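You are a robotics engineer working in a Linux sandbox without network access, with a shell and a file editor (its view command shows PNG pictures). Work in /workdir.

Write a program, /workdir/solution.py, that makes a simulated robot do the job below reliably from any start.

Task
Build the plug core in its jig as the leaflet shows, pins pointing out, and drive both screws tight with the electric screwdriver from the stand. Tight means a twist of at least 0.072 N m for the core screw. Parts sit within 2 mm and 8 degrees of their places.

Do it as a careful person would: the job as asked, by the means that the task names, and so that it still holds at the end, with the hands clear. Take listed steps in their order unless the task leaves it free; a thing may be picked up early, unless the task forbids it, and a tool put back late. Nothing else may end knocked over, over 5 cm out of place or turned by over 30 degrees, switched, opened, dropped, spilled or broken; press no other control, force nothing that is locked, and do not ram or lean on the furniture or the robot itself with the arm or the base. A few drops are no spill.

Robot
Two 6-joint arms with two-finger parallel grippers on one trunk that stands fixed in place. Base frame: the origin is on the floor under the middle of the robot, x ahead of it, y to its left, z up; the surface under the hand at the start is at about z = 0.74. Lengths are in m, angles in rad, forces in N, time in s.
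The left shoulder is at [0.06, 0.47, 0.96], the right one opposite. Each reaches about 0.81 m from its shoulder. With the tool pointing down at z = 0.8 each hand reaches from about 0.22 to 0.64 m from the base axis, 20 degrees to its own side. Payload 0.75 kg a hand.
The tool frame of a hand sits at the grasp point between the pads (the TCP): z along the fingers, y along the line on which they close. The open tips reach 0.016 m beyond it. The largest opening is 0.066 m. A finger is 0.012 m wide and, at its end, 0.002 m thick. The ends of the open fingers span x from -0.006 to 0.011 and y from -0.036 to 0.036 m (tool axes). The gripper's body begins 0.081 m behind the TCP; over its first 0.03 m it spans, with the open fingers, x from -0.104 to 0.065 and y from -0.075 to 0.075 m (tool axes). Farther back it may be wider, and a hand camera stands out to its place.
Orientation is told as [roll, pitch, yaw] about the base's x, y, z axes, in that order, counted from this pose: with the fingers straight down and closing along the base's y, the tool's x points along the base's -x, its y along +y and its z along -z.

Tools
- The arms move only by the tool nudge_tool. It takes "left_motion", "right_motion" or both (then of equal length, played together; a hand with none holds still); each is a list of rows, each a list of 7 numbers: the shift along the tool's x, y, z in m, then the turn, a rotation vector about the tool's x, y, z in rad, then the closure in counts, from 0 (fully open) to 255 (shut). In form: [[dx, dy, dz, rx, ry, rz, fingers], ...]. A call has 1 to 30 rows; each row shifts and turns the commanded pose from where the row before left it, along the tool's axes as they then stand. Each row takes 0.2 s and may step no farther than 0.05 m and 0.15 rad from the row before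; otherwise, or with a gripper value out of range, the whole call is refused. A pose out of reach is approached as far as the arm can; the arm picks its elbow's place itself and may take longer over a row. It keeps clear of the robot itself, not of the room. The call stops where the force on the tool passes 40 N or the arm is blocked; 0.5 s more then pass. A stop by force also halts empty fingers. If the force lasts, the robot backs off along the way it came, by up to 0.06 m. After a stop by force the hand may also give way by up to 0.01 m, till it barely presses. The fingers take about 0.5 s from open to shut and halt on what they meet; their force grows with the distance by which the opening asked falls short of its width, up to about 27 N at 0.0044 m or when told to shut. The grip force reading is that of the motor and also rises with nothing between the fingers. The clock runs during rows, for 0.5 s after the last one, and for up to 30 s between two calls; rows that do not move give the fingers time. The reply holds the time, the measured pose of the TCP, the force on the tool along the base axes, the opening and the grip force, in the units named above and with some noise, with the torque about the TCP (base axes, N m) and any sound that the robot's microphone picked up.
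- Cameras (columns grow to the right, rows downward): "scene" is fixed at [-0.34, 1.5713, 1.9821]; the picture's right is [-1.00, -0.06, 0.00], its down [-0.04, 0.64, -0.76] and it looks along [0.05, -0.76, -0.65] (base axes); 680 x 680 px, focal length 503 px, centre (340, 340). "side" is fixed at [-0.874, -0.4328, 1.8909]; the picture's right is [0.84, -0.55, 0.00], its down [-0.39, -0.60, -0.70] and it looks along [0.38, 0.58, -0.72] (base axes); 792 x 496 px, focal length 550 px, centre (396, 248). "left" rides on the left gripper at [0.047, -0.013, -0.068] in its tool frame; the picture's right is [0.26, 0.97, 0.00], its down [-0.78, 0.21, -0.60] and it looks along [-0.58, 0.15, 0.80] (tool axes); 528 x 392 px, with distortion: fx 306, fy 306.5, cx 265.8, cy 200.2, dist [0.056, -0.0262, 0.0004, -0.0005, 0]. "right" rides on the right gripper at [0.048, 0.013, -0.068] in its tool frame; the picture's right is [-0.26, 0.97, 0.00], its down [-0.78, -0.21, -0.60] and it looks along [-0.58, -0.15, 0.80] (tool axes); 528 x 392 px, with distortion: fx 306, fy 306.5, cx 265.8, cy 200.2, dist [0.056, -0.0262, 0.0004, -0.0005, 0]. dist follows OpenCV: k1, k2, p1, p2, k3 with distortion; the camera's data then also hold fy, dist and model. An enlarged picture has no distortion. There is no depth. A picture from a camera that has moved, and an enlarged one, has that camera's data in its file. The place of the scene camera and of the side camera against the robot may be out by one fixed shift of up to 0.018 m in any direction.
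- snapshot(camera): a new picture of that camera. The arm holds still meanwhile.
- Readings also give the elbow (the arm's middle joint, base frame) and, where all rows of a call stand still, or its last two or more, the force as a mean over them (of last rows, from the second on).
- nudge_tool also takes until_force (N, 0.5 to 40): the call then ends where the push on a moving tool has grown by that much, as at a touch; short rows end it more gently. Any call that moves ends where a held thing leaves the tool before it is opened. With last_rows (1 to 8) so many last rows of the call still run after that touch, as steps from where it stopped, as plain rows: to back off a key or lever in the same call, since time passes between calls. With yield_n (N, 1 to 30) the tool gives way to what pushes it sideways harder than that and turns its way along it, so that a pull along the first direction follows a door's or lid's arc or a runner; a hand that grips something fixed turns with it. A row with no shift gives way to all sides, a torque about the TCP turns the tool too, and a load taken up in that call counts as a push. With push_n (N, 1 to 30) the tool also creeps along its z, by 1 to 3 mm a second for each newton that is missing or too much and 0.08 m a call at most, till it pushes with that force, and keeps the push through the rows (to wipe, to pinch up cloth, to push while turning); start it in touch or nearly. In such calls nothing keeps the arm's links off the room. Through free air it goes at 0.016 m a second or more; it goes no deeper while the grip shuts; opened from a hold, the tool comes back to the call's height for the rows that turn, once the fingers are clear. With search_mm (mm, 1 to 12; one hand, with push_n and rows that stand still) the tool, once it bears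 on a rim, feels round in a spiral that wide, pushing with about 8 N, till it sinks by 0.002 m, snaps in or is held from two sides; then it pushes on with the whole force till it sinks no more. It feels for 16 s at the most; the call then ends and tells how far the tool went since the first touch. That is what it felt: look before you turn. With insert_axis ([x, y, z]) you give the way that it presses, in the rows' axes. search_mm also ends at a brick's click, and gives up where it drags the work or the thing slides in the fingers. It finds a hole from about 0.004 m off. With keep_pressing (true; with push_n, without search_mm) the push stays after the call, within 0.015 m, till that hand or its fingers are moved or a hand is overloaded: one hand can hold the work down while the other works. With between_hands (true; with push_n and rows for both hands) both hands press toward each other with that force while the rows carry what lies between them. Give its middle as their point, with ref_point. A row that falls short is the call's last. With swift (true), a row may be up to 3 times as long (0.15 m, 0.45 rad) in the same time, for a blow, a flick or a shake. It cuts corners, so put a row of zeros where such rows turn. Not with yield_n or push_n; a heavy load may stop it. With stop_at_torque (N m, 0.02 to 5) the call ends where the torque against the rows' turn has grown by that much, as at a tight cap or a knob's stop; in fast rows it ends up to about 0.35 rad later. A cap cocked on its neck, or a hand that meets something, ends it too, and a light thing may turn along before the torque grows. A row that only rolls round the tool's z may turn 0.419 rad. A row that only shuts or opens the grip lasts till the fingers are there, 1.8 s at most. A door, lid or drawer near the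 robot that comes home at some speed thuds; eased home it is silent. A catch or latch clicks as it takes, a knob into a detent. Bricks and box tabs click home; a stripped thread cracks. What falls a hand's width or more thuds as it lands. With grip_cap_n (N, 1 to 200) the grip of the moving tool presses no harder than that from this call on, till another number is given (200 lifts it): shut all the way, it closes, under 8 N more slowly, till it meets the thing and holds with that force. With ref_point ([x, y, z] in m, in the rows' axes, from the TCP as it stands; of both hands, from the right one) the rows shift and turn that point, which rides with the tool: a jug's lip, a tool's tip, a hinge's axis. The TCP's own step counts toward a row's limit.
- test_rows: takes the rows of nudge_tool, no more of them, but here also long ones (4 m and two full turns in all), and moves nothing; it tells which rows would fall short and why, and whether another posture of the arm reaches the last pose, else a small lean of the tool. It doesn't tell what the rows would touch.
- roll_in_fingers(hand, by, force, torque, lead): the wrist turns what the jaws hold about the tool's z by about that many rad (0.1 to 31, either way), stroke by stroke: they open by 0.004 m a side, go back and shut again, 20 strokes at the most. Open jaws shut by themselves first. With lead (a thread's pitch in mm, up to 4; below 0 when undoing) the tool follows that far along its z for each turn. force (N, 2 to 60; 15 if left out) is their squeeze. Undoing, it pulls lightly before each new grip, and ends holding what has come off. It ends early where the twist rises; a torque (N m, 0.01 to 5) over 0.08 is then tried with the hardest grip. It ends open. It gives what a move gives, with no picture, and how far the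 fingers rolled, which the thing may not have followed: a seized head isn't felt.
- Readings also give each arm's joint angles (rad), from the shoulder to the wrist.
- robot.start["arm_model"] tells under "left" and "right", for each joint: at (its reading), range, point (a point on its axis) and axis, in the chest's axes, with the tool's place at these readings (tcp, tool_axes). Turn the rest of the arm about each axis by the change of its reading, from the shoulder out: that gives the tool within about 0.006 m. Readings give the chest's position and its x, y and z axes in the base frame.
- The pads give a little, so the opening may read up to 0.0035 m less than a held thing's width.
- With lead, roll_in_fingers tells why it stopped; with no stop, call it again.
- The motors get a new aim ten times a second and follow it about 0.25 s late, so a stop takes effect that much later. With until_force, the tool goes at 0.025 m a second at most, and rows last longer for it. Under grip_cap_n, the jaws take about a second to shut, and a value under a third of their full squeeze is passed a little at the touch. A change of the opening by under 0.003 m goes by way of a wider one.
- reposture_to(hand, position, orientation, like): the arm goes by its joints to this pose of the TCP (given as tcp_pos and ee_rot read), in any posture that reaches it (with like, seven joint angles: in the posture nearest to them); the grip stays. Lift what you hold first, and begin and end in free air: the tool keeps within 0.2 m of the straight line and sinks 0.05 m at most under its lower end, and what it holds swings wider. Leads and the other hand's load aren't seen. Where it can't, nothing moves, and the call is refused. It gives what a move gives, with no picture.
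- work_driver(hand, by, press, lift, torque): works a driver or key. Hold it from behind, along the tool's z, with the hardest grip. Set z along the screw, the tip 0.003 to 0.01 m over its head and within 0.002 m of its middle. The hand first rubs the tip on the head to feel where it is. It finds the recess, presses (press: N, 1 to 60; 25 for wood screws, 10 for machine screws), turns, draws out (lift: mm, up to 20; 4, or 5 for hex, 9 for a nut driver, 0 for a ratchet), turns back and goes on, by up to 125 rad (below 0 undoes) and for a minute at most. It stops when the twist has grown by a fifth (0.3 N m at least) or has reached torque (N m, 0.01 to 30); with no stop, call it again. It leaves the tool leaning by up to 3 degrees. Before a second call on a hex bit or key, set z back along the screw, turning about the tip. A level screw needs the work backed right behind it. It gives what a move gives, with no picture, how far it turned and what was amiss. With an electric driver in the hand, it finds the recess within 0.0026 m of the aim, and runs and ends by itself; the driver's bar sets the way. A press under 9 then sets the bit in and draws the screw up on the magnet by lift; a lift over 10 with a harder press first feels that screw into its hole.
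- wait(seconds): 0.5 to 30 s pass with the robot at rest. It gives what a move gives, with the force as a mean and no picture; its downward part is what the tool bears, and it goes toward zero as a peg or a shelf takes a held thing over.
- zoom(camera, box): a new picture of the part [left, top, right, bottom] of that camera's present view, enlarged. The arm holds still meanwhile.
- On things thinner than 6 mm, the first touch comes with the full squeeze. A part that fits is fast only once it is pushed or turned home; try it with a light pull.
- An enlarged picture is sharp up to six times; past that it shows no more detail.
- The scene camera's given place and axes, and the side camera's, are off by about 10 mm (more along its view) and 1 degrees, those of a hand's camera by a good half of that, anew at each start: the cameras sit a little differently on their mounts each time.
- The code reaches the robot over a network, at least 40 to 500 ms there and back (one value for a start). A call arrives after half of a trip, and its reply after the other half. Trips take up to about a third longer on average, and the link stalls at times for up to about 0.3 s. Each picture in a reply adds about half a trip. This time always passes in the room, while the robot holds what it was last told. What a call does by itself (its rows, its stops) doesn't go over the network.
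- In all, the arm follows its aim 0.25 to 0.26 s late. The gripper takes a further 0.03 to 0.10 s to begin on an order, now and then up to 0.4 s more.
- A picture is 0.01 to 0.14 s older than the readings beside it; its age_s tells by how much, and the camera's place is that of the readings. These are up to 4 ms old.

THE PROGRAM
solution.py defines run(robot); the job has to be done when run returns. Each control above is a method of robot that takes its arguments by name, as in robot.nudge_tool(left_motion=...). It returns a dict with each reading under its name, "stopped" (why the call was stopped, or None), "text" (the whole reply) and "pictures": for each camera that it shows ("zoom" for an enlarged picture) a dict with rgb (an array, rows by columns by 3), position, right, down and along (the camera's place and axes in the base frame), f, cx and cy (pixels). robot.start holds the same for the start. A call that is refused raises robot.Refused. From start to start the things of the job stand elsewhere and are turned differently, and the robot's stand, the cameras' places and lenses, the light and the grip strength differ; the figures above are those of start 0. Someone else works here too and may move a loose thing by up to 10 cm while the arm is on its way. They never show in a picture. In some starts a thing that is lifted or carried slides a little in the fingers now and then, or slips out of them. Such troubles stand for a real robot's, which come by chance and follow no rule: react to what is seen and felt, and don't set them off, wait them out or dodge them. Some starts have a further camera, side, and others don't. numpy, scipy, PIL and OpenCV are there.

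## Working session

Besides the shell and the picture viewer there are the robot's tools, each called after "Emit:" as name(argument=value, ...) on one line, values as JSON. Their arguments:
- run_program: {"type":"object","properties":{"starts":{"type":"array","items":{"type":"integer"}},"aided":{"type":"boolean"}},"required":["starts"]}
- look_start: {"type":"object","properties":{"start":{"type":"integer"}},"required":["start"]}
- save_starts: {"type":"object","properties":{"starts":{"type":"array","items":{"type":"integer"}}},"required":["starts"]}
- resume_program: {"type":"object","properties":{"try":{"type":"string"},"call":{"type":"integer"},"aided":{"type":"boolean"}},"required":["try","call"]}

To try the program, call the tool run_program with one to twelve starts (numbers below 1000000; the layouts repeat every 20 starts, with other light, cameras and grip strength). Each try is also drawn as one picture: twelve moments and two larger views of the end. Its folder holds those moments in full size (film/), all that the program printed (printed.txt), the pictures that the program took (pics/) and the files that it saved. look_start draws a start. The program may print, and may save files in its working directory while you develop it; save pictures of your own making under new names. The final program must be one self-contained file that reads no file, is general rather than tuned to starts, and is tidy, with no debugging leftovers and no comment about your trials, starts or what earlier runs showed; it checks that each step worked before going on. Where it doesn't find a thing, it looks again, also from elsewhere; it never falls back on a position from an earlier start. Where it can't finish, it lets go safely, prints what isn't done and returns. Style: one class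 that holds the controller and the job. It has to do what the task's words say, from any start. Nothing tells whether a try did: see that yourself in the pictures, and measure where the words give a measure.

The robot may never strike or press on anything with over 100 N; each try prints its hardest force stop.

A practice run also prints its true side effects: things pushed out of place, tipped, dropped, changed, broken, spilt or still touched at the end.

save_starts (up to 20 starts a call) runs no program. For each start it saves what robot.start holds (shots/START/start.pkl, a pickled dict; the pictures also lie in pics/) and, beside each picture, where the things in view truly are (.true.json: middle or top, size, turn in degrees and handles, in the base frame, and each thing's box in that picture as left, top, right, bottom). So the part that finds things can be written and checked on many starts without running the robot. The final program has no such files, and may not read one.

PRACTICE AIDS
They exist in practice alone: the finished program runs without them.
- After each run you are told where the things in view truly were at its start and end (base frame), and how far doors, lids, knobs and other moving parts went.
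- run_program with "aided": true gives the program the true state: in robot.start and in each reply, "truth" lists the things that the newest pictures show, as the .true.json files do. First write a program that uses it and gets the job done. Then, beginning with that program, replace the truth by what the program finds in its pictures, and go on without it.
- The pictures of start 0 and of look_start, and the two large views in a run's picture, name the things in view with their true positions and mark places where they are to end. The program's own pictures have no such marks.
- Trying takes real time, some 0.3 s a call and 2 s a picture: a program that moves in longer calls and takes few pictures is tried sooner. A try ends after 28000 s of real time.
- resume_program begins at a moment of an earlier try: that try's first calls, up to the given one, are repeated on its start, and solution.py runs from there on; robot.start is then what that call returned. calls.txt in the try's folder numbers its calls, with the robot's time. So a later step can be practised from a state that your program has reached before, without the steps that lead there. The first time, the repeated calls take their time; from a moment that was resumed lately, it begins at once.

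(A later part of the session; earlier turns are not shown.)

```bash
cd /workdir; sed -n '/^RESTS/,$p' src/d_arm.py; grep -n -E "DROP|STEP|MISHAP|SITS|IDENT|PUT DOWN|PLAN|recognise" runs/049_start214/log.txt | awk -F'[][]' '$2>380 && $2<800' | cut -c1-170 | head -60
```

```text
RESTS = {"fork": SIDES[:2] + SIDES[3:5], "divider": SIDES[:2], "carrier": SIDES[:5], "cutout": SIDES[:2] + SIDES[5:],
         "screw": [(83.2, 0), (180, 0), (0, 0)], "driver": SIDES[1:3] + SIDES[4:]}
PAD = TIP - 5 * MM * UP
TIP_CORNERS = TIP + np.array([(-5, 0, 0), (5, 0, 0)]) * MM


def symmetries(kind):
    """The moves after which a thing is the same as before."""
    flips = [np.eye(4)] + [frame(turn((np.pi, 0, 0)), 16 * MM * UP)] * (kind in ("divider", "cutout"))
    return [frame(about_z(angle * DEG)) @ flip for flip in flips for angle in range(0, 360, ALIKE_AFTER.get(kind, 360))]


def laid_down(kind, rotation):
    """The thing in that attitude on a floor at z = 0, with its middle over the origin."""
    points = SHAPES[kind]["points"] @ rotation.T
    return frame(rotation, -np.r_[points.mean(0)[:2], points[:, 2].min()])


def laid_flat(pose, rest, floor):
    """The pose nearest to the given one in which a thing has that attitude on a floor of that height."""
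    on_floor = pose @ inverse(rest)
    return frame(about_z(yaw_of(on_floor)), (*on_floor[:2, 3], floor)) @ rest


def resting_poses(kind):
    return [laid_down(kind, turn(np.r_[tilt, 0] * DEG)) for tilt in RESTS.get(kind, SIDES[:1])]


def leaning_poses(kind):
    """Attitudes some 25 degrees apart in which a thing may have come to lean against something."""
    steepest = 31 if size_of(kind) > 0.04 else 91 if kind in ("divider", "cutout") else 166
    sides = {"screw": 1, "fork": 180, "divider": 180, "cutout": 180}.get(kind, 360)
    return [laid_down(kind, turn((tilt * DEG, 0, 0)) @ about_z(side * DEG)) for tilt in range(15, steepest, 25)
            for side in np.arange(0, sides, min(60, 25 / np.sin(tilt * DEG)))]


def skewed(angle):
    """A sideways lean of the hand about its pads, in degrees; a part follows it when the fingers shut."""
    return frame(turn((angle * DEG, 0, 0)), PAD) @ frame(None, -PAD)


def grips(across, width, cost, middle, leans, *levels):
    """Ways to pinch a thing along `across`, with the pads at `middle` (mm): the tool's pose, width and cost.

    A level is a direction that may be up, and how high the fingertips then are over the middle;
    the hand leans from the first such direction by each of the angles given.
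    """
    up, ways = levels[0][0], []
    for side, lean in itertools.product((1, -1), leans):
        back = turn(lean * DEG * across) @ up
        rotation = np.c_[np.cross(back, side * across), side * across, -back]
        corners = (TIP_CORNERS - PAD) @ rotation.T
        pad = np.array(middle) * MM + sum((level * MM - min(corners @ way)) * way for way, level in levels)
        camera_low = rotation[:, 0] @ up < 0 and len(levels) == 1
        ways.append((frame(rotation, pad - rotation @ PAD), width, cost + (lean / (25 if camera_low else 40)) ** 2))
    return ways


def block_grips(size, middle, costs):
    """Grips on a block that has any side up, and those by which it can be tipped over onto the next side."""
    def level(up, depth):
        half = abs(up @ size) / 2
        return up, max(half - depth, 0.8 - half)

    ways = []
    for across, width, cost in zip(np.eye(3), size, costs):
        for up in [turn(angle * DEG * across).round() @ np.roll(across, 1) for angle in range(0, 360, 90)]:
            if cost is None:
                break
            ways += grips(across, width, cost, middle, range(-48, 49, 6 if up[2] else 16), level(up, 8))
            ways += grips(across, width, cost + 2, middle, range(-48, 49, 8) if up[2] else (), level(up, 5.5))
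            ways += grips(across, width, cost + 1, middle, range(36, 55, 3),
                          level(up, 10.5), level(np.cross(across, up), 10.5))
    return ways


def round_grips(width, height, closings, cost):
    """Grips on an upright round thing; `cost` rises with the turn away from closing along its y."""
    return [way for closing in closings
            for way in grips(about_z(closing * DEG)[:, 0], width, cost[0] + cost[1] * abs(closing - 90),
                             (0, 0, height), range(-48, 49, 6), (UP, 0))]


def grip_table():
    ways = {kind: block_grips((*FOOTPRINTS[kind], 16), (0, 0, 8), costs) for kind, costs in
            (("fork", (0, 3, 2)), ("divider", (0, None, 1)), ("cutout", (1, 0, 1)), ("carrier", (None, 0, 0)))}
    # At some leans of the hand, a screw's head hides its shank from the camera.
    ways["screw"] = [(pose, width, cost + 2 * (0.29 < pose[2, 0] < 0.66)) for pose, width, cost in
                     block_grips((8.6, 8.6, 11), (0, 0, 15.5), (0, None, None))
                     + round_grips(8.6, 13, range(30, 180, 30), (0, 0))]
    ways["shell"] = (round_grips(50, 2.5, (80, 90, 100), (0, 0.02)) + round_grips(50, 4.7, range(40, 141, 10), (1.5, 0))
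                     + grips(np.eye(3)[1], 24, 2, (29, 0, 4.7), range(-48, 49, 6), (UP, 0)))
    ways["cover"] = round_grips(50, 7, range(40, 141, 10), (0, 0.01)) + round_grips(50, 11, (60, 90, 120), (2, 0))
    ways["core"] = ways["shell"] + round_grips(50, 13, range(40, 141, 10), (3, 0.01))
    ways["driver"] = [(hand_pose(0.135 * UP, heading * DEG, pitch * DEG), 42, abs(pitch + 72) / 30 + heading % 180 / 9)
                      for heading in range(0, 360, 90) for pitch in range(-90, -64, 5)]
    return {kind: dict(zip(("pose", "width", "cost"), map(np.array, zip(*rows)))) for kind, rows in ways.items()}


GRIPS = grip_table()

339:[415]  IDENT carrier True 21s F366 [0.75 0.72 0.71] [361.  15. 749.] t90; F317 [0.76 0.71 0.64] [360.  15. 749.] t90; TRUE [(361, 19, 749, 90)]
340:[415] PLAN carrier left lean 0 (np.int64(16), 0) at (349.0 16.8 748.5 | 90.0 0.0 34.6) None 7.6s
350:[438] PUT DOWN carrier
376:[469]  IDENT carrier True 7s F401 [0.8  0.71 0.74] [480.  71. 749.] t90; F399 [0.78 0.71 0.75] [480.  70. 749.] t90; TRUE [(480, 75, 749, 90)]
377:[469] PLAN carrier left lean -54 (np.int64(16), 0) at (471.0 62.8 748.5 | 90.0 0.0 85.6) None 9.3s
387:[490] PUT DOWN carrier
413:[524]  IDENT carrier True 9s F332 [0.77 0.73 0.64] [462. -11. 755.] t90; F326 [0.79 0.71 0.64] [462. -11. 755.] t90; TRUE [(463, -7, 754, 90)]
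414:[524] PLAN carrier right lean 36 (np.int64(17), 0) at (470.1 -10.9 745.5 | 0.3 -90.0 0.0) None 0.1s
445:[579]  SITS carrier True
448:[579] STEP fit shell
450:[580]  SITS shell True
453:[580] STEP fit first fork
455:[581]  SITS first fork True
458:[581] STEP fit second fork
460:[582]  SITS second fork True
463:[582] STEP fit divider
465:[583]  SITS divider True
468:[583] STEP fit cutout
470:[584]  SITS cutout True
473:[584] STEP fit carrier
475:[585]  SITS carrier True
478:[585] STEP fit cover
479:[585] PLAN cover left lean 12 (np.int64(50), 0) at (323.7 275.0 744.7 | 0.0 0.0 -72.4) None 0.1s
490:[609] DROP cover [331.96  54.96 804.79]
491:[611] MISHAP dropped cover
497:[617]   recognise l cover [255.61  48.54] True cover 0.77/837 (-1.3 -1.3 -4.0 | 0.1 2.0 15.4) 1.0s
498:[617] PLAN cover left lean 12 (np.int64(50), 0) at (256.8 50.3 737.8 | 0.0 0.0 -89.4) None 0.2s
588:[722] PUT DOWN cover
598:[741] STEP fit shell
602:[744]  SITS shell True
605:[744] STEP fit first fork
607:[745]  SITS first fork True
610:[745] STEP fit second fork
612:[746]  SITS second fork True
615:[746] STEP fit divider
617:[747]  SITS divider True
620:[747] STEP fit cutout
622:[748]  SITS cutout True
625:[748] STEP fit carrier
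627:[749]  SITS carrier True
632:[752]   recognise l cover [242.45  79.93] True cover 0.92/782 (0.2 -0.7 -2.3 | -0.8 -4.4 -3.4) 0.8s
633:[752] PLAN cover left lean 0 (np.int64(50), 0) at (245.7 82.5 739.3 | 0.0 0.0 176.6) None 0.2s
```

```bash
cd /workdir; for s in 214 208 204 206; do echo == $s; grep -E "DROP cover|recognise . cover.*True|PLAN cover" runs/049_start$s/log.txt | cut -c1-150 | head -8;  grep -E "TRUTH" runs/049_start$s/log.txt | grep -o "^\[[0-9]*\]\|('e cover[^)]*)" | paste -sd' ' | sed 's/ \[/\n[/g' | grep cover | uniq -f1 | head -6; done; python dev/ov.py 49_214 497 632 583 1009
```

```text
== 214
[30]   recognise l cover [322.32 267.85] True cover 0.90/865 (-3.2 -0.7 1.3 | 0.2 -0.4 17.2) 0.7s
[585] PLAN cover left lean 12 (np.int64(50), 0) at (323.7 275.0 744.7 | 0.0 0.0 -72.4) None 0.1s
[609] DROP cover [331.96  54.96 804.79]
[617]   recognise l cover [255.61  48.54] True cover 0.77/837 (-1.3 -1.3 -4.0 | 0.1 2.0 15.4) 1.0s
[617] PLAN cover left lean 12 (np.int64(50), 0) at (256.8 50.3 737.8 | 0.0 0.0 -89.4) None 0.2s
[752]   recognise l cover [242.45  79.93] True cover 0.92/782 (0.2 -0.7 -2.3 | -0.8 -4.4 -3.4) 0.8s
[752] PLAN cover left lean 0 (np.int64(50), 0) at (245.7 82.5 739.3 | 0.0 0.0 176.6) None 0.2s
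[885]   recognise l cover [253.51  76.95] True cover 0.79/871 (-1.0 -0.6 0.0 | -0.9 2.3 7.4) 1.0s
[131] ('e cover', 325, 275, 752, -72.0, 0)
[611] ('e cover', 258, 50, 748, -92.0, 180)
[744] ('e cover', 242, 86, 748, 177.0, 180)
[877] ('e cover', 255, 82, 748, 5.0, 180)
[1004] ('e cover', 255, 83, 748, 6.0, 180)
[1133] ('e cover', 255, 83, 748, -1.0, 180)
== 208
[27]   recognise l cover [328.88 156.68] True cover 0.90/860 (-3.8 3.1 -0.5 | -0.2 0.6 -12.3) 0.8s
[405] PLAN cover left lean -6 (np.int64(50), 0) at (327.8 149.0 743.9 | 0.0 0.0 -45.0) None 0.1s
[430] DROP cover [357.72 133.04 805.49]
[438]   recognise l cover [295.72 140.23] True cover 0.76/635 (0.0 -1.0 -0.1 | -1.3 0.5 -9.1) 0.6s
[438] PLAN cover left lean 6 (np.int64(50), 0) at (298.1 144.1 744.1 | 0.0 0.0 -159.2) None 0.2s
[572]   recognise r cover [298.88 -10.08] True cover 0.93/782 (2.2 1.2 -2.2 | 3.5 -1.9 -16.1) 0.9s
[572] PLAN cover left lean 6 (np.int64(50), 0) at (298.2 -5.8 739.5 | 0.0 0.0 -121.1) None 0.2s
[715]   recognise r cover [298.74  -7.95] True cover 0.93/782 (2.1 1.1 -2.5 | 3.7 -2.1 -14.7) 0.8s
[104] ('e cover', 329, 143, 752, -45.0, 0)
[432] ('e cover', 293, 140, 752, -159.0, 180)
[561] ('e cover', 295, -11, 748, -121.0, 180)
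[704] ('e cover', 295, -10, 748, -119.0, 180)
[836] ('e cover', 294, -9, 748, -120.0, 180)
[974] ('e cover', 295, -9, 748, -120.0, 180)
== 204
[16]   recognise r cover [287.56   1.38] True cover 0.86/881 (-0.5 -1.2 3.0 | -0.1 -0.3 -4.7) 0.7s
[390] PLAN cover right lean 0 (np.int64(50), 0) at (286.3 2.9 744.4 | 0.0 0.0 -93.5) None 0.3s
[414] DROP cover [297.48   0.19 803.53]
[425]   recognise r cover [298.87  -5.47] True cover 0.88/870 (0.3 0.3 0.4 | 0.4 0.1 -18.1) 0.8s
[425] PLAN cover right lean 0 (np.int64(50), 0) at (297.8 -1.4 744.8 | 0.0 0.0 -93.1) None 0.2s
[123] ('e cover', 286, -2, 752, -93.0, 0)
[416] ('e cover', 297, -6, 752, -93.0, 0)
[479] ('e cover', 420, -64, 768, -93.0, 0)
== 206
[27]   recognise l cover [370.95 184.93] True cover 0.97/606 (-2.5 3.0 1.0 | -0.8 -0.3 -19.7) 0.6s
[414] PLAN cover left lean 12 (np.int64(50), 0) at (372.7 178.5 743.9 | 0.0 0.0 -80.2) None 0.1s
[443] DROP cover [385.36  27.71 804.62]
[476]   recognise l cover [407.09  -3.3 ] True cover 0.78/648 (-0.8 10.6 -4.2 | -9.2 -12.1 -13.7) 2.3s
[476] PLAN cover left lean 3 (np.int64(50), 0) at (390.5 17.8 756.9 | -14.5 8.3 75.9) jig 0.1s
[618]   recognise r cover [287.47  -1.21] True cover 0.96/861 (-1.7 -0.7 2.7 | 1.0 -0.3 28.6) 0.9s
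[618] PLAN cover right lean 6 (np.int64(50), 0) at (283.5 -4.7 740.4 | 0.0 0.0 28.5) None 0.3s
[110] ('e cover', 377, 174, 752, -80.0, 0)
[445] ('e cover', 390, 15, 767, -104.0, 15)
[610] ('e cover', 293, -4, 748, 28.0, 0)
[675] ('e cover', 421, -14, 768, -90.0, 0)
[746] ('e cover', 420, -14, 768, -90.0, 0)
[806] ('e cover', 420, -15, 768, -90.0, 0)
```

View /workdir/v/m.png

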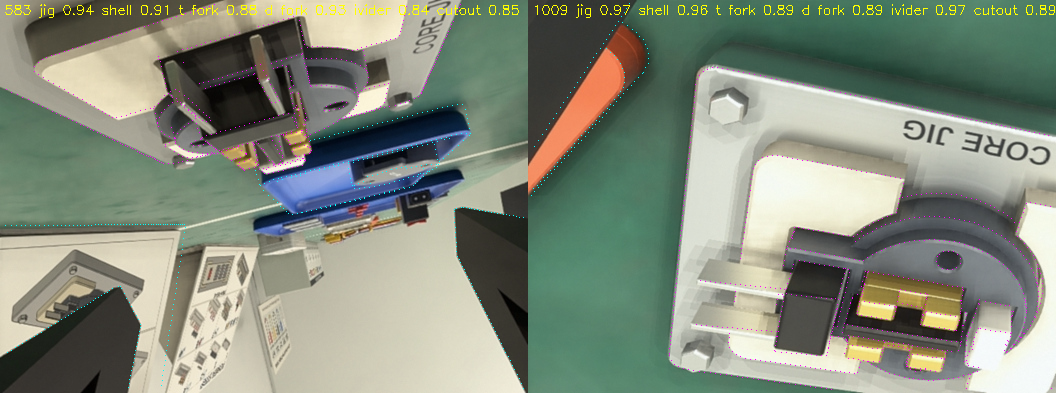

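```bash
cd /workdir; cat dev/slips.py; python dev/slips.py 2>&1 | tail -40; ls -d runs/0[1-4]*_start* | sed 's/.*start//' | sort -un | wc -l
```

```text
import glob,re,pickle,numpy as np
for d in sorted(glob.glob('/workdir/runs/0[2-9]*')):
    try: L=open(d+'/log.txt').read().split('\n')
    except: continue
    p=None
    for l in L:
        if ' pinch ' in l: p=l
        if 'STOPPED' in l and 'left the tool' in l and p:
            n=int(l[1:l.index(']')]); M=[]
            with open(d+'/moves.pkl','rb') as f:
                try:
                    while 1: M.append(pickle.load(f))
                except EOFError: pass
            n0=int(p[1:p.index(']')]); a=[m for m in M if m['n']<=n0][-1]; b=[m for m in M if m['n']>n and m['hand']==a['hand']][:1]
            print(d[-12:],p.split('pinch')[1],'calls',n-n0,re.search(r'row \d+',l)[0],((b[0]['tool']-a['tool'])[:3,3]*1000).round() if b else '','%.0fs'%(b[0]['t']-a['t']) if b else '')
/027_start20  shell 50 49.0 calls 5 row 4 [ 4. -6. 38.] 6s
/027_start20  second fork 22 21.1 calls 5 row 12 [92. 72. 49.] 8s
/027_start25  shell 50 40.6 calls 5 row 1 [-15.  34. -13.] 10s
/027_start26  shell 50 48.8 calls 14 row 1 [  59. -284.   18.] 18s
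/030_start21  shell 50 48.2 calls 5 row 11 [ 44. -72.  38.] 10s
/030_start26  second fork 22 21.0 calls 5 row 15 [ 71. 150.  46.] 9s
/030_start26  divider 26 24.8 calls 5 row 12 [ 30. -21.  58.] 9s
/032_start31  divider 26 25.2 calls 5 row 1 [ 1. -1. 39.] 8s
/032_start31  divider 26 24.6 calls 5 row 18 [ 51. 197.  42.] 12s
/032_start44  shell 50 48.8 calls 3 row 1 [ 0.  1. 11.] 6s
/032_start44  first screw 8.6 8.1 calls 5 row 1 [-1. -3. 40.] 9s
/033_start36  shell 50 49.3 calls 5 row 13 [  39. -137.   38.] 9s
/033_start42  divider 26 24.8 calls 5 row 16 [131.  87.  63.] 10s
/033_start42  divider 26 24.8 calls 5 row 16 [21. 43. 45.] 10s
/033_start42  cutout 12 10.7 calls 5 row 15 [  3.  -1. 121.] 9s
/036_start79  driver 42 41.6 calls 120 row 6 [-62. 217.   2.] 135s
044_start136  cutout 12 11.5 calls 14 row 1 [ -4. -55.  38.] 59s
049_start203  divider 26 25.1 calls 5 row 19 [-38. 241.  75.] 10s
049_start205  second fork 22 21.2 calls 5 row 2 [-1.  2. 38.] 6s
049_start217  first screw 8.6 7.5 calls 5 row 5 [ 8.  6. 35.] 7s
049_start217  second screw 8.6 8.2 calls 5 row 13 [ 66. 126.  47.] 8s
82
```

```bash
cd /workdir; python dev/ov.py 49_214 617 752 885 1012; sed -n '1,/^RESTS/p' src/d_arm.py
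```

```text
# ---------------------------------------------------------------- the arms

UPPER_ARM, FOREARM, HAND = 0.30594, 0.30, 0.19974
SHOULDERS = {"left": np.array([0.06, 0.47, 0.96]), "right": np.array([0.06, -0.47, 0.96])}
STRAIGHTEST = 0.3
LOWEST = np.array([-2.0, -1.2, STRAIGHTEST + 0.05, -2.9, 0.25, -2.9])
HIGHEST = np.array([2.0, 1.38, 2.6, 2.9, 2.1, 2.9])
PLAY = np.array([4.5, 11.0, 4.5, 2.5, 1.0, 3.0]) * 0.001
PLAY_PER_NEWTON = np.array([0, 1.8, 0, 0, 0, 0]) * 0.001
STIFFNESS = np.array([90.0, 265.0, 227.0, 90.0, 90.0, 15.0])
TIP = np.array([4.2, 0.0, 15.5]) * MM
PLATFORM_TOP, PLATFORM_EDGE = 0.83, 0.178


def forward(hand, joints):
    """The tool's pose for the angles of waist, shoulder, elbow and the three wrist joints."""
    upper_arm = about_z(joints[0]) @ about_y(joints[1])
    forearm = upper_arm @ about_y(joints[2])
    tool = forearm @ about_z(joints[3]) @ about_y(joints[4]) @ about_z(joints[5])
    return frame(tool, SHOULDERS[hand] + UPPER_ARM * upper_arm[:, 2] + FOREARM * forearm[:, 2] + HAND * tool[:, 2])


def backward(hand, poses):
    """Joint angles for one or many poses of the tool; the arm points at those out of reach."""
    wrist = poses[..., :3, 3] - HAND * poses[..., :3, 2] - SHOULDERS[hand]
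    span = length(wrist)
    waist = np.arctan2(wrist[..., 1], wrist[..., 0])
    elbow = np.arccos(np.clip((span ** 2 - UPPER_ARM ** 2 - FOREARM ** 2) / (2 * UPPER_ARM * FOREARM), -1, 1))
    elbow = np.maximum(elbow, STRAIGHTEST)
    shoulder = (np.arccos(wrist[..., 2] / span)
                - np.arctan2(FOREARM * np.sin(elbow), UPPER_ARM + FOREARM * np.cos(elbow)))
    forearm = Rotation.from_euler("ZY", np.stack([waist, shoulder + elbow], -1)).as_matrix()
    rest = forearm.swapaxes(-1, -2) @ poses[..., :3, :3]
    return np.stack([waist, shoulder, elbow, np.arctan2(rest[..., 1, 2], rest[..., 0, 2]),
                     np.arccos(np.clip(rest[..., 2, 2], -1, 1)), np.arctan2(rest[..., 2, 1], -rest[..., 2, 0])], -1)


def arm_jacobian(hand, joints, point):
    """How a point of the tool shifts and the tool turns (base axes) per radian of each joint."""
    rotation, pivot, axes, pivots = np.eye(3), SHOULDERS[hand], [], []
    for angle, axis, link in zip(joints, (2, 1, 1, 2, 1, 2), (0, UPPER_ARM, FOREARM, 0, 0, HAND)):
        rotation = rotation @ (about_z if axis == 2 else about_y)(angle)
        axes.append(rotation[:, axis])
        pivots.append(pivot)
        pivot = pivot + link * rotation[:, 2]
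    return np.hstack([np.cross(axes, pivot + rotation @ point - pivots), axes]).T


def gap_between(pose, goal, point):
    return np.r_[apply(goal, point) - apply(pose, point), turn_vector(goal[:3, :3] @ pose[:3, :3].T)]


def sag(hand, joints, load=0.0):
    """By how much the joints rest off their aim under the arm's own weight and a load (N) at the fingertips."""
    weight = np.array([0, 10.5, 8.5, 7.0, 7.0, 7.0])
    torques = weight * arm_jacobian(hand, joints, (-0.015, 0, -0.11))[2] + load * arm_jacobian(hand, joints, TIP)[2]
    return -torques / STIFFNESS


def joint_errors(joints, errors):
    """What the joint readings lack: a constant for each, and the bending of shoulder and elbow."""
    forearm = FOREARM * np.sin(joints[..., 1] + joints[..., 2])
    levers = np.stack([UPPER_ARM * np.sin(joints[..., 1]) + forearm, forearm], -1)
    return errors[:6] + levers * errors[6:8] @ np.eye(6)[1:3]


def true_pose(hand, joints, errors):
    """The tool's pose given the errors of the joints, of the hand's mounting, and a shift for the rest."""
    return shifted(moved(forward(hand, joints + joint_errors(joints, errors)), errors[8:14]), errors[14:])


def strain(joints, slack=0.0):
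    """A cost that rises near the ends of the joints' ranges and is infinite beyond them."""
    room = np.minimum(joints - LOWEST, HIGHEST - joints)
    return np.where(room.min(-1) > -min(slack, 0.05), 2 * np.sum(np.maximum(1 - room / 0.3, 0) ** 2, -1), np.inf)


def wrist_turn(name, start, end):
    """The cost of turning the wrist between two postures; the driver must not be swung over."""
    return (end - start) ** 2 @ (0, 0, 0, 1 if name == "driver" else 0.02, 0, 0.01)


def hand_pose(tip, heading, pitch):
    """The tool with its fingertips at a point; with pitch they lean away from the camera's side."""
    rotation = about_z(heading) @ about_y(-pitch) @ FINGERS_DOWN
    return frame(rotation, tip - rotation @ TIP)


def raised(pose, height):
    return shifted(pose, height * UP)


def hand_points(opening):
    """Points on the fingertips, the fingers and the rest of the hand, in the tool's frame."""
    def fingers(heights):
        rims = [np.c_[finger_section(z, opening, side), [z] * 4] for z in heights for side in (1, -1)]
        return np.vstack([(rim * k + np.roll(rim, 1, 0) * (3 - k)) / 3 for rim in rims for k in range(3)])

    rail = lattice((-30, -5, 20), np.linspace(-75, 75, 9), (-81, -105))
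    bracket = lattice((-104, -85, -65, -45), (-22, 0, 22), (-96, -120))
    camera = lattice((35, 62), (-28, -9, 9, 28), (-62, -95))
    wrist = np.vstack([np.c_[arc(35, count=8), [z] * 8] for z in range(-220, -110, 20)])
    return [points * MM for points in (fingers((15.5, 13, 10.5, 8, 5.5, 3)), fingers(range(-72, 1, 9)),
                                       np.vstack([rail, bracket, camera, wrist]))]


def forearm_points(hand, joints):
    """Points along the underside of the forearm, for many postures."""
    waist, shoulder, forearm = joints[:, :1], joints[:, 1:2], joints[:, 1:2] + joints[:, 2:3]
    along = np.linspace(0, FOREARM, 12)
    out = UPPER_ARM * np.sin(shoulder) + along * np.sin(forearm)
    up = UPPER_ARM * np.cos(shoulder) + along * np.cos(forearm) - 0.035
    return np.concatenate([np.stack([out * np.cos(waist) - side * np.sin(waist),
                                     out * np.sin(waist) + side * np.cos(waist), up], -1)
                           for side in (-0.03, 0, 0.03)], 1) + SHOULDERS[hand]


# ---------------------------------------------------------------- room to move

def height_maps(bodies):
    """Heights over the bench in cells of a millimetre, widened by 0, 3, 10 and 22 cells."""
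    above = frame(np.diag([1.0, -1.0, -1.0]), (0.45, 0, TABLE + 200))
    sheet = {"rgb": np.zeros((1600, 900, 0)), "f": 200 / MM, "centre": np.array([450.0, 800.0])}
    nearness = render(sheet, [dict(body, pose=inverse(above) @ body["pose"]) for body in bodies], GREEN)[1]
    heights = np.maximum(above[2, 3] - 1 / np.maximum(nearness, 1e-3), TABLE).astype(np.float32)
    maps = [cv2.dilate(heights, np.ones((2 * cells + 1,) * 2, np.uint8)) for cells in (0, 3, 10, 22)]
    for widened, cells in zip(maps, (2, 2, 5, 25)):
        widened[:, :int(PLATFORM_EDGE / MM) + cells] = PLATFORM_TOP
    return maps


def height_under(heights, points):
    columns = np.clip(np.rint(points[..., 0] / MM).astype(int), 0, heights.shape[1] - 1)
    rows = np.clip(np.rint(800 - points[..., 1] / MM).astype(int), 0, heights.shape[0] - 1)
    return heights[rows, columns]


def carried(poses, points):
    return points @ poses[:, :3, :3].swapaxes(1, 2) + poses[:, None, :3, 3]


def headroom(heights, poses, points):
    """For each pose, how far the lowest of the points that it carries is above what lies under it."""
    placed = carried(poses, points)
    return np.min(placed[..., 2] - height_under(heights, placed), 1)


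def platform_gaps(hand, joints, opening):
    """For each posture, how far the robot takes its hand to be from its own platform."""
    placed = carried(np.array([forward(hand, angles) for angles in joints]), np.vstack(hand_points(opening)))
    return np.maximum(placed[..., 0] - PLATFORM_EDGE, placed[..., 2] - PLATFORM_TOP).min(1)


# ---------------------------------------------------------------- ways to lie and to be held

ALIKE_AFTER = {"fork": 180, "divider": 180, "cutout": 180, "screw": 30, "tray": 180, "stand": 180}
SIDES = [(0, 0), (90, 0), (-90, 0), (180, 0), (0, -90), (0, 90)]
RESTS = {"fork": SIDES[:2] + SIDES[3:5], "divider": SIDES[:2], "carrier": SIDES[:5], "cutout": SIDES[:2] + SIDES[5:],
```

View /workdir/v/m.png

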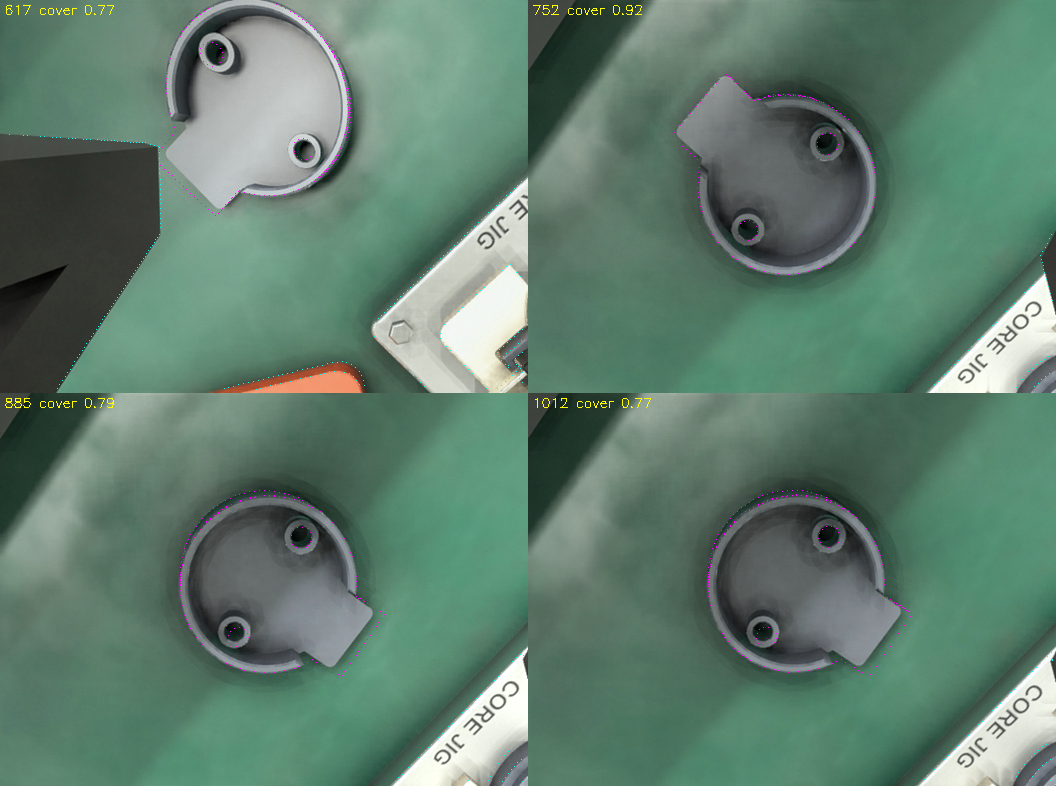

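```bash
cd /workdir; grep -l -E "\('e shell'[^)]*, (1[0-9][0-9]|[6-9][0-9])\)" runs/0*/log.txt; echo; for f in runs/0[2-4]*/log.txt; do grep -A3 -E "DROP (shell|cover|driver)|left the tool" $f | grep -E "TRUTH" | grep -o -E "^\[[0-9]*\]|\('(e shell|e cover|wdriver|.*driver)'[^)]*\)" | grep -o -E "^\[[0-9]*\]|\('(e shell|e cover|wdriver)'[^)]*\)" | paste -sd' ' | sed "s/ \[/\n[/g" | grep -v -E "^$" | sed "s|^|${f:5:12} |" | grep -E ", ([1-9][0-9]+)\)" | cut -c1-190; done
```

```text
runs/036_start79/log.txt
runs/042_start103/log.txt

033_start36/ [101] ('e shell', 369, 208, 756, -36.0, 19) ('e cover', 273, 204, 752, 130.0, 0) ('wdriver', 439, -180, 899, -90.0, 0)
036_start79/ [980] ('e shell', 546, -68, 775, -22.0, 73) ('e cover', 550, -60, 779, -22.0, 73) ('wdriver', 556, 118, 761, 93.0, 90)
042_start113 [97] ('e shell', 386, 206, 763, -68.0, 28) ('e cover', 374, 173, 752, -113.0, 0)
042_start117 [734] ('e shell', 470, -15, 758, -90.0, 0) ('e cover', 361, 103, 752, 164.0, 180) ('wdriver', 539, -230, 899, -90.0, 0)
049_start200 [117] ('e shell', 346, 329, 760, -3.0, 21) ('e cover', 380, 303, 752, 103.0, 0)
049_start206 [445] ('e shell', 420, -15, 758, -90.0, 0) ('e cover', 390, 15, 767, -104.0, 15) ('wdriver', 489, -230, 899, -90.0, 0)
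049_start208 [432] ('e shell', 420, 35, 758, -90.0, 0) ('e cover', 293, 140, 752, -159.0, 180) ('wdriver', 489, -180, 899, -90.0, 0)
049_start214 [611] ('e shell', 370, 85, 758, -90.0, 0) ('e cover', 258, 50, 748, -92.0, 180) ('wdriver', 439, -130, 899, -90.0, 0)
049_start215 [650] ('e shell', 470, -15, 758, -90.0, 0) ('e cover', 470, -14, 768, -90.0, 0) ('wdriver', 541, -268, 954, -89.0, 20)
049_start217 [1495] ('e shell', 470, -15, 758, -91.0, 0) ('e cover', 470, -14, 768, -91.0, 0) ('wdriver', 547, 39, 761, 0.0, 90)
```

```bash
cd /workdir; grep -h -c "DROP shell" runs/04*/log.txt | paste -sd' '; grep -E "DROP (shell|driver)" runs/04*/log.txt | cut -c6-90
```

```text
0 0 0 0 1 1 1 0 0 0 0 0 0 0 0 0 0 0 0 0 0 0 0 0 0 0 0 0 0 0 0 0 0 0 0 0 0 0 0 0 0 0 0 0 0 0 0 0 0 1 0 0 0 0 0 0 0 0 0 0 0
042_start111/log.txt:[97] DROP shell [389.74 234.85 799.72]
042_start112/log.txt:[120] DROP shell [520.47 281.14 798.19]
042_start113/log.txt:[95] DROP shell [388.25 206.14 799.84]
049_start200/log.txt:[115] DROP shell [331.71 324.78 796.59]
049_start203/log.txt:[750] DROP driver [ 438.1  -184.66  944.96]
049_start211/log.txt:[805] DROP driver [ 481.22 -150.74  944.04]
049_start215/log.txt:[648] DROP driver [ 539.95 -216.78  943.79]
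049_start217/log.txt:[1493] DROP driver [481.37 -35.58 947.5 ]
```

```bash
cd /workdir; sed -n '/^def arc/,$p' src/a_geom.py; cat dev/lay.py | head -30; grep -n -E "MISHAP" runs/049_start204/log.txt | head -5;  grep -n -E "MISHAP|recognise . driver" runs/049_start217/log.txt | tail -8 | cut -c1-170; cat dev/ed.py
```

```text
def arc(radius, start=0, end=360, centre=(0, 0), count=24):
    angles = np.linspace(start, end, count, endpoint=end - start != 360) * DEG
    return np.c_[np.cos(angles), np.sin(angles)] * radius + centre


def box(x0, x1, y0, y1, radius=0):
    if not radius:
        return np.array([(x1, y1), (x0, y1), (x0, y0), (x1, y0)], float)
    corners = box(x0 + radius, x1 - radius, y0 + radius, y1 - radius)
    return np.vstack([arc(radius, 90 * k, 90 * k + 90, c, 5) for k, c in enumerate(corners)])


def keyhole(radius, nose, half_width):
    angle = np.arcsin(half_width / radius) / DEG
    return np.vstack([arc(radius, angle, 360 - angle, count=36), (nose, -half_width), (nose, half_width)])


def inset(outline, distance):
    inward = unit(np.roll(outline, -1, 0) - outline)[:, ::-1] * (-1, 1)
    before = np.roll(inward, 1, 0)
    return outline + distance * (inward + before) / (1 + np.sum(inward * before, 1))[:, None]


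def prism(outline, z0, z1, colour, top=None, pockets=(), wall=None, trust=(1, 1, 0.3), pose=None, bevel=0):
    """Faces and edges of an upright solid with an anticlockwise outline.

    `top` is the upper outline where it differs, a pocket is (outline, height of its floor, shade),
    and `trust` weighs the upper, upright and lower edges as evidence in a picture.
    """
    pose = np.eye(4) if pose is None else pose
    colour = np.array(colour, float)
    wall = 0.6 * colour if wall is None else np.array(wall, float)
    axis = pose[:3, 2]
    faces, edges = [], []

    def ring(points, z):
        return apply(pose, np.c_[points, np.full(len(points), z)] * MM)

    def add_walls(rings, shades, weights):
        count = len(rings[0])
        bands = [unit(np.cross(np.roll(high, -1, 0) - low, high - np.roll(low, -1, 0)))
                 for low, high in zip(rings, rings[1:])]
        normals = [[-axis] * count, *bands, [axis] * count]
        for (k, low), i in itertools.product(enumerate(rings), range(count)):
            j = (i + 1) % count
            edges.append((low[i], low[j], normals[k][i], normals[k + 1][i], weights[2 * (2 * k < len(rings))]))
            if k < len(bands):
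                high = rings[k + 1]
                faces.append(([np.array([low[i], low[j], high[j], high[i]])], bands[k][i], shades[k]))
                edges.append((low[i], high[i], bands[k][i - 1], bands[k][i], weights[1]))

    rings, shades = [ring(outline, z0 + bevel), ring(outline if top is None else top, z1 - bevel)], [wall]
    if bevel:
        rings, shades = [ring(inset(outline, bevel), z0), *rings, ring(inset(outline, bevel), z1)], [wall, wall, colour]
    add_walls(rings, shades, trust)
    lid = [rings[-1]]
    for rim, floor, shade in pockets:
        lid.append(ring(rim[::-1], z1))
        add_walls([ring(rim[::-1], floor), lid[-1]], [shade * colour], (trust[0], 0, 0))
        faces.append(([ring(rim, floor)], axis, shade * colour))
    faces += [(lid, axis, colour), (rings[:1], -axis, wall)]
    return faces, [edge for edge in edges if edge[4] > 0]


def solid(*prisms):
    """Several prisms as one model, in arrays."""
    faces = [face for part in prisms for face in part[0]]
    edges = [edge for part in prisms for edge in part[1]]
    loops, count = [], 0
    for face in faces:
        ends = count + np.cumsum([0] + [len(loop) for loop in face[0]])
        loops.append([slice(a, b) for a, b in zip(ends, ends[1:])])
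        count = ends[-1]
    model = {"points": np.vstack([loop for face in faces for loop in face[0]]), "loops": loops,
             "centre": np.array([face[0][0].mean(0) for face in faces]),
             "normal": np.array([face[1] for face in faces]),
             "colour": np.array([face[2] for face in faces])}
    for k, key in enumerate(("start", "end", "one side", "other side", "trust")):
        model[key] = np.array([edge[k] for edge in edges])
    return model


import sys,json,glob,pickle; sys.path[:0]=['/workdir','/workdir/dev']
from solution import *
class Fake:
    def __init__(s,k): s.start=pickle.load(open(f'/workdir/shots/{k}/start.pkl','rb'))
def layout(k):
    T={}
    for f in glob.glob(f'/workdir/shots/{k}/pics/*true.json'):
        d=json.load(open(f))
        for q in (d if isinstance(d,list) else d.get('things',d)): T[q['name']]=q
    j=PlugCoreJob(Fake(k))
    def put(n,t,z,off=(0,0)):
        if t in T:
            q=T[t]; j.note_standing(n,frame(about_z(q['yaw']*DEG),(*q['centre'][:2],z))@at(*off,0))
    put('holder','core parts holder',TABLE); put('tray','shell tray',TABLE); put('stand','electric cross screwdriver',TABLE); put('leaflet','core leaflet',TABLE,(0,-96))
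    put('shell','core shell',.744,(-5,0)); put('cover','core cover',.744,(-4,0)); put('cutout','thermal cutout',TABLE)
    j.note_standing('jig',frame(about_z(-np.pi/2),j.pose_of('stand')[:3,3]+(-.068,.22,0))); j.note_seated('driver','stand',at(0,0,6)); j.mount={'right':0,'left':0}
    for n,(x,y) in POCKETS.items():
        if n not in j.base: j.note_seated(n,'holder',at(x,y,4))
    return j,T
if __name__=='__main__':
  import time
  for k in map(int,sys.argv[1:]) if sys.argv[1:] else range(20):
    j,T=layout(k); s=''; t=time.time()
    for n in [*STEPS,'driver']:
        if n not in j.base: s+=' ?'; j.note_seated(n,*SEATS[n]); continue
        try:
            h,g,w,sk=j.plan_grip(n); tool=j.pose_of(n)@g; j.joints[h]=j.joints_for(h,tool); j.note_carried(n,h,j.pose_of(n))
            s+=' %s%d/%d%s'%(h[0],w,np.arcsin(tool[2,0])/DEG,'*'*(j.easiest(n,j.goals_of(n)) is None))
        except InterruptedError as e: s+=' NONE'
        if n!='driver': j.note_seated(n,*SEATS[n])
358:[416] MISHAP dropped cover
408:[503] MISHAP dropped first screw
492:[569] MISHAP no hand can get at the first screw
517:[591] MISHAP no hand can get at the first screw
538:[608] MISHAP no hand can get at the first screw
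479:[610] MISHAP dropped first screw
525:[664] MISHAP stopped in row 5 (right hand): the held thing left the tool; the commanded pose is now the measured one
609:[789] MISHAP stopped in row 13 (right hand): the held thing left the tool; the commanded pose is now the measured one
885:[1076] MISHAP the second screw is nowhere to be seen
1154:[1367] MISHAP the second screw is nowhere to be seen
1240:[1495] MISHAP dropped driver
1245:[1502]   recognise r driver [559.81  45.57] True driver 0.93/523 (12.7 -21.7 7.4 | 1.6 1.2 7.4) 2.7s
1246:[1502] MISHAP no hand can get at the driver
def sub(f,a,b):
    f='/workdir/'+f; s=open(f).read(); assert s.count(a)==1,(f,s.count(a),a); open(f,'w').write(s.replace(a,b,1))
def span(f,a,b,new):
    f='/workdir/'+f; s=open(f).read(); assert s.count(a)==1,(f,s.count(a),a); i=s.index(a); k=s.index(b,i+1) if b else len(s); open(f,'w').write(s[:i]+new+s[k:])
A,B,C,D,E,F,G,H='src/a_geom.py src/b_shapes.py src/c_vision.py src/d_arm.py src/e_job.py src/f_handle.py src/g_drive.py dev/harness.py'.split()
```

```bash
cd /workdir; python dev/ov.py 49_217 1502; cp v/m.png v/a.png; grep -E "^\[56[0-9]\].*close" runs/049_start204/log.txt | cut -c1-120; python dev/ov.py 49_204 569; python - <<'E'
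import cv2,numpy as np
a,b=cv2.imread('/workdir/v/a.png'),cv2.imread('/workdir/v/m.png'); cv2.imwrite('/workdir/v/m.png',cv2.resize(np.hstack([a,b]),None,fx=.6,fy=.6,interpolation=cv2.INTER_AREA))
E
grep -E "^\[(789|1076|1367)\] TRUTH" runs/049_start217/log.txt | grep -o "('e screw[^)]*)"; grep -E "IDENT" runs/049_start217/log.txt | tail -2 | cut -c1-200; grep MAP runs/049_start217/log.txt | grep -E "holder|jig|tray|stand|leaflet" | cut -c1-100
```

```text
[560]   close r first screw [ 452.66 -113.28  759.9 ] [] 1.4s
[560] CHECKPOINT close t=685
[563]   close r first screw [ 379.9 -128.4  745.5] ['F0.85/485', 'F0.85/475', 'F0.76/465'] 1.9s
[563] CHECKPOINT close t=716
[569]   close l first screw [ 379.9 -128.4  745.5] ['L0.53/347', 'L0.38/278'] 1.7s
[569] CHECKPOINT close t=735
('e screw', 348, -142, 753, -132.0, 81)
[1293]  IDENT second screw False 13s L50 [0.7  0.54 0.77] [492. -14. 774.] t40; F49 [0.65 0.   0.59] [500. -14. 755.] t83; TRUE [(487, -10, 774, 0)]
[1401]  IDENT second screw True 8s F585 [0.97 0.94 0.79] [ 350. -143.  754.] t83; F582 [0.98 0.93 0.79] [ 350. -142.  754.] t83; TRUE [(348, -142, 753, 81)]
[1504] MAP holder None (319.7 -120.5 740.4 | 0.0 0.0 -79.0)
[1504] MAP tray None (391.7 116.9 740.0 | 0.0 0.0 -117.5)
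[1504] MAP jig None (472.1 -10.8 739.8 | 0.0 0.0 -90.1)
[1504] MAP shell jig (472.2 -10.9 751.8 | 0.0 -0.0 -90.1)
[1504] MAP stand None (542.0 -231.3 739.8 | 0.0 0.0 -90.0)
[1504] MAP leaflet None (655.0 10.0 740.0 | 0.0 0.0 -79.5)
```

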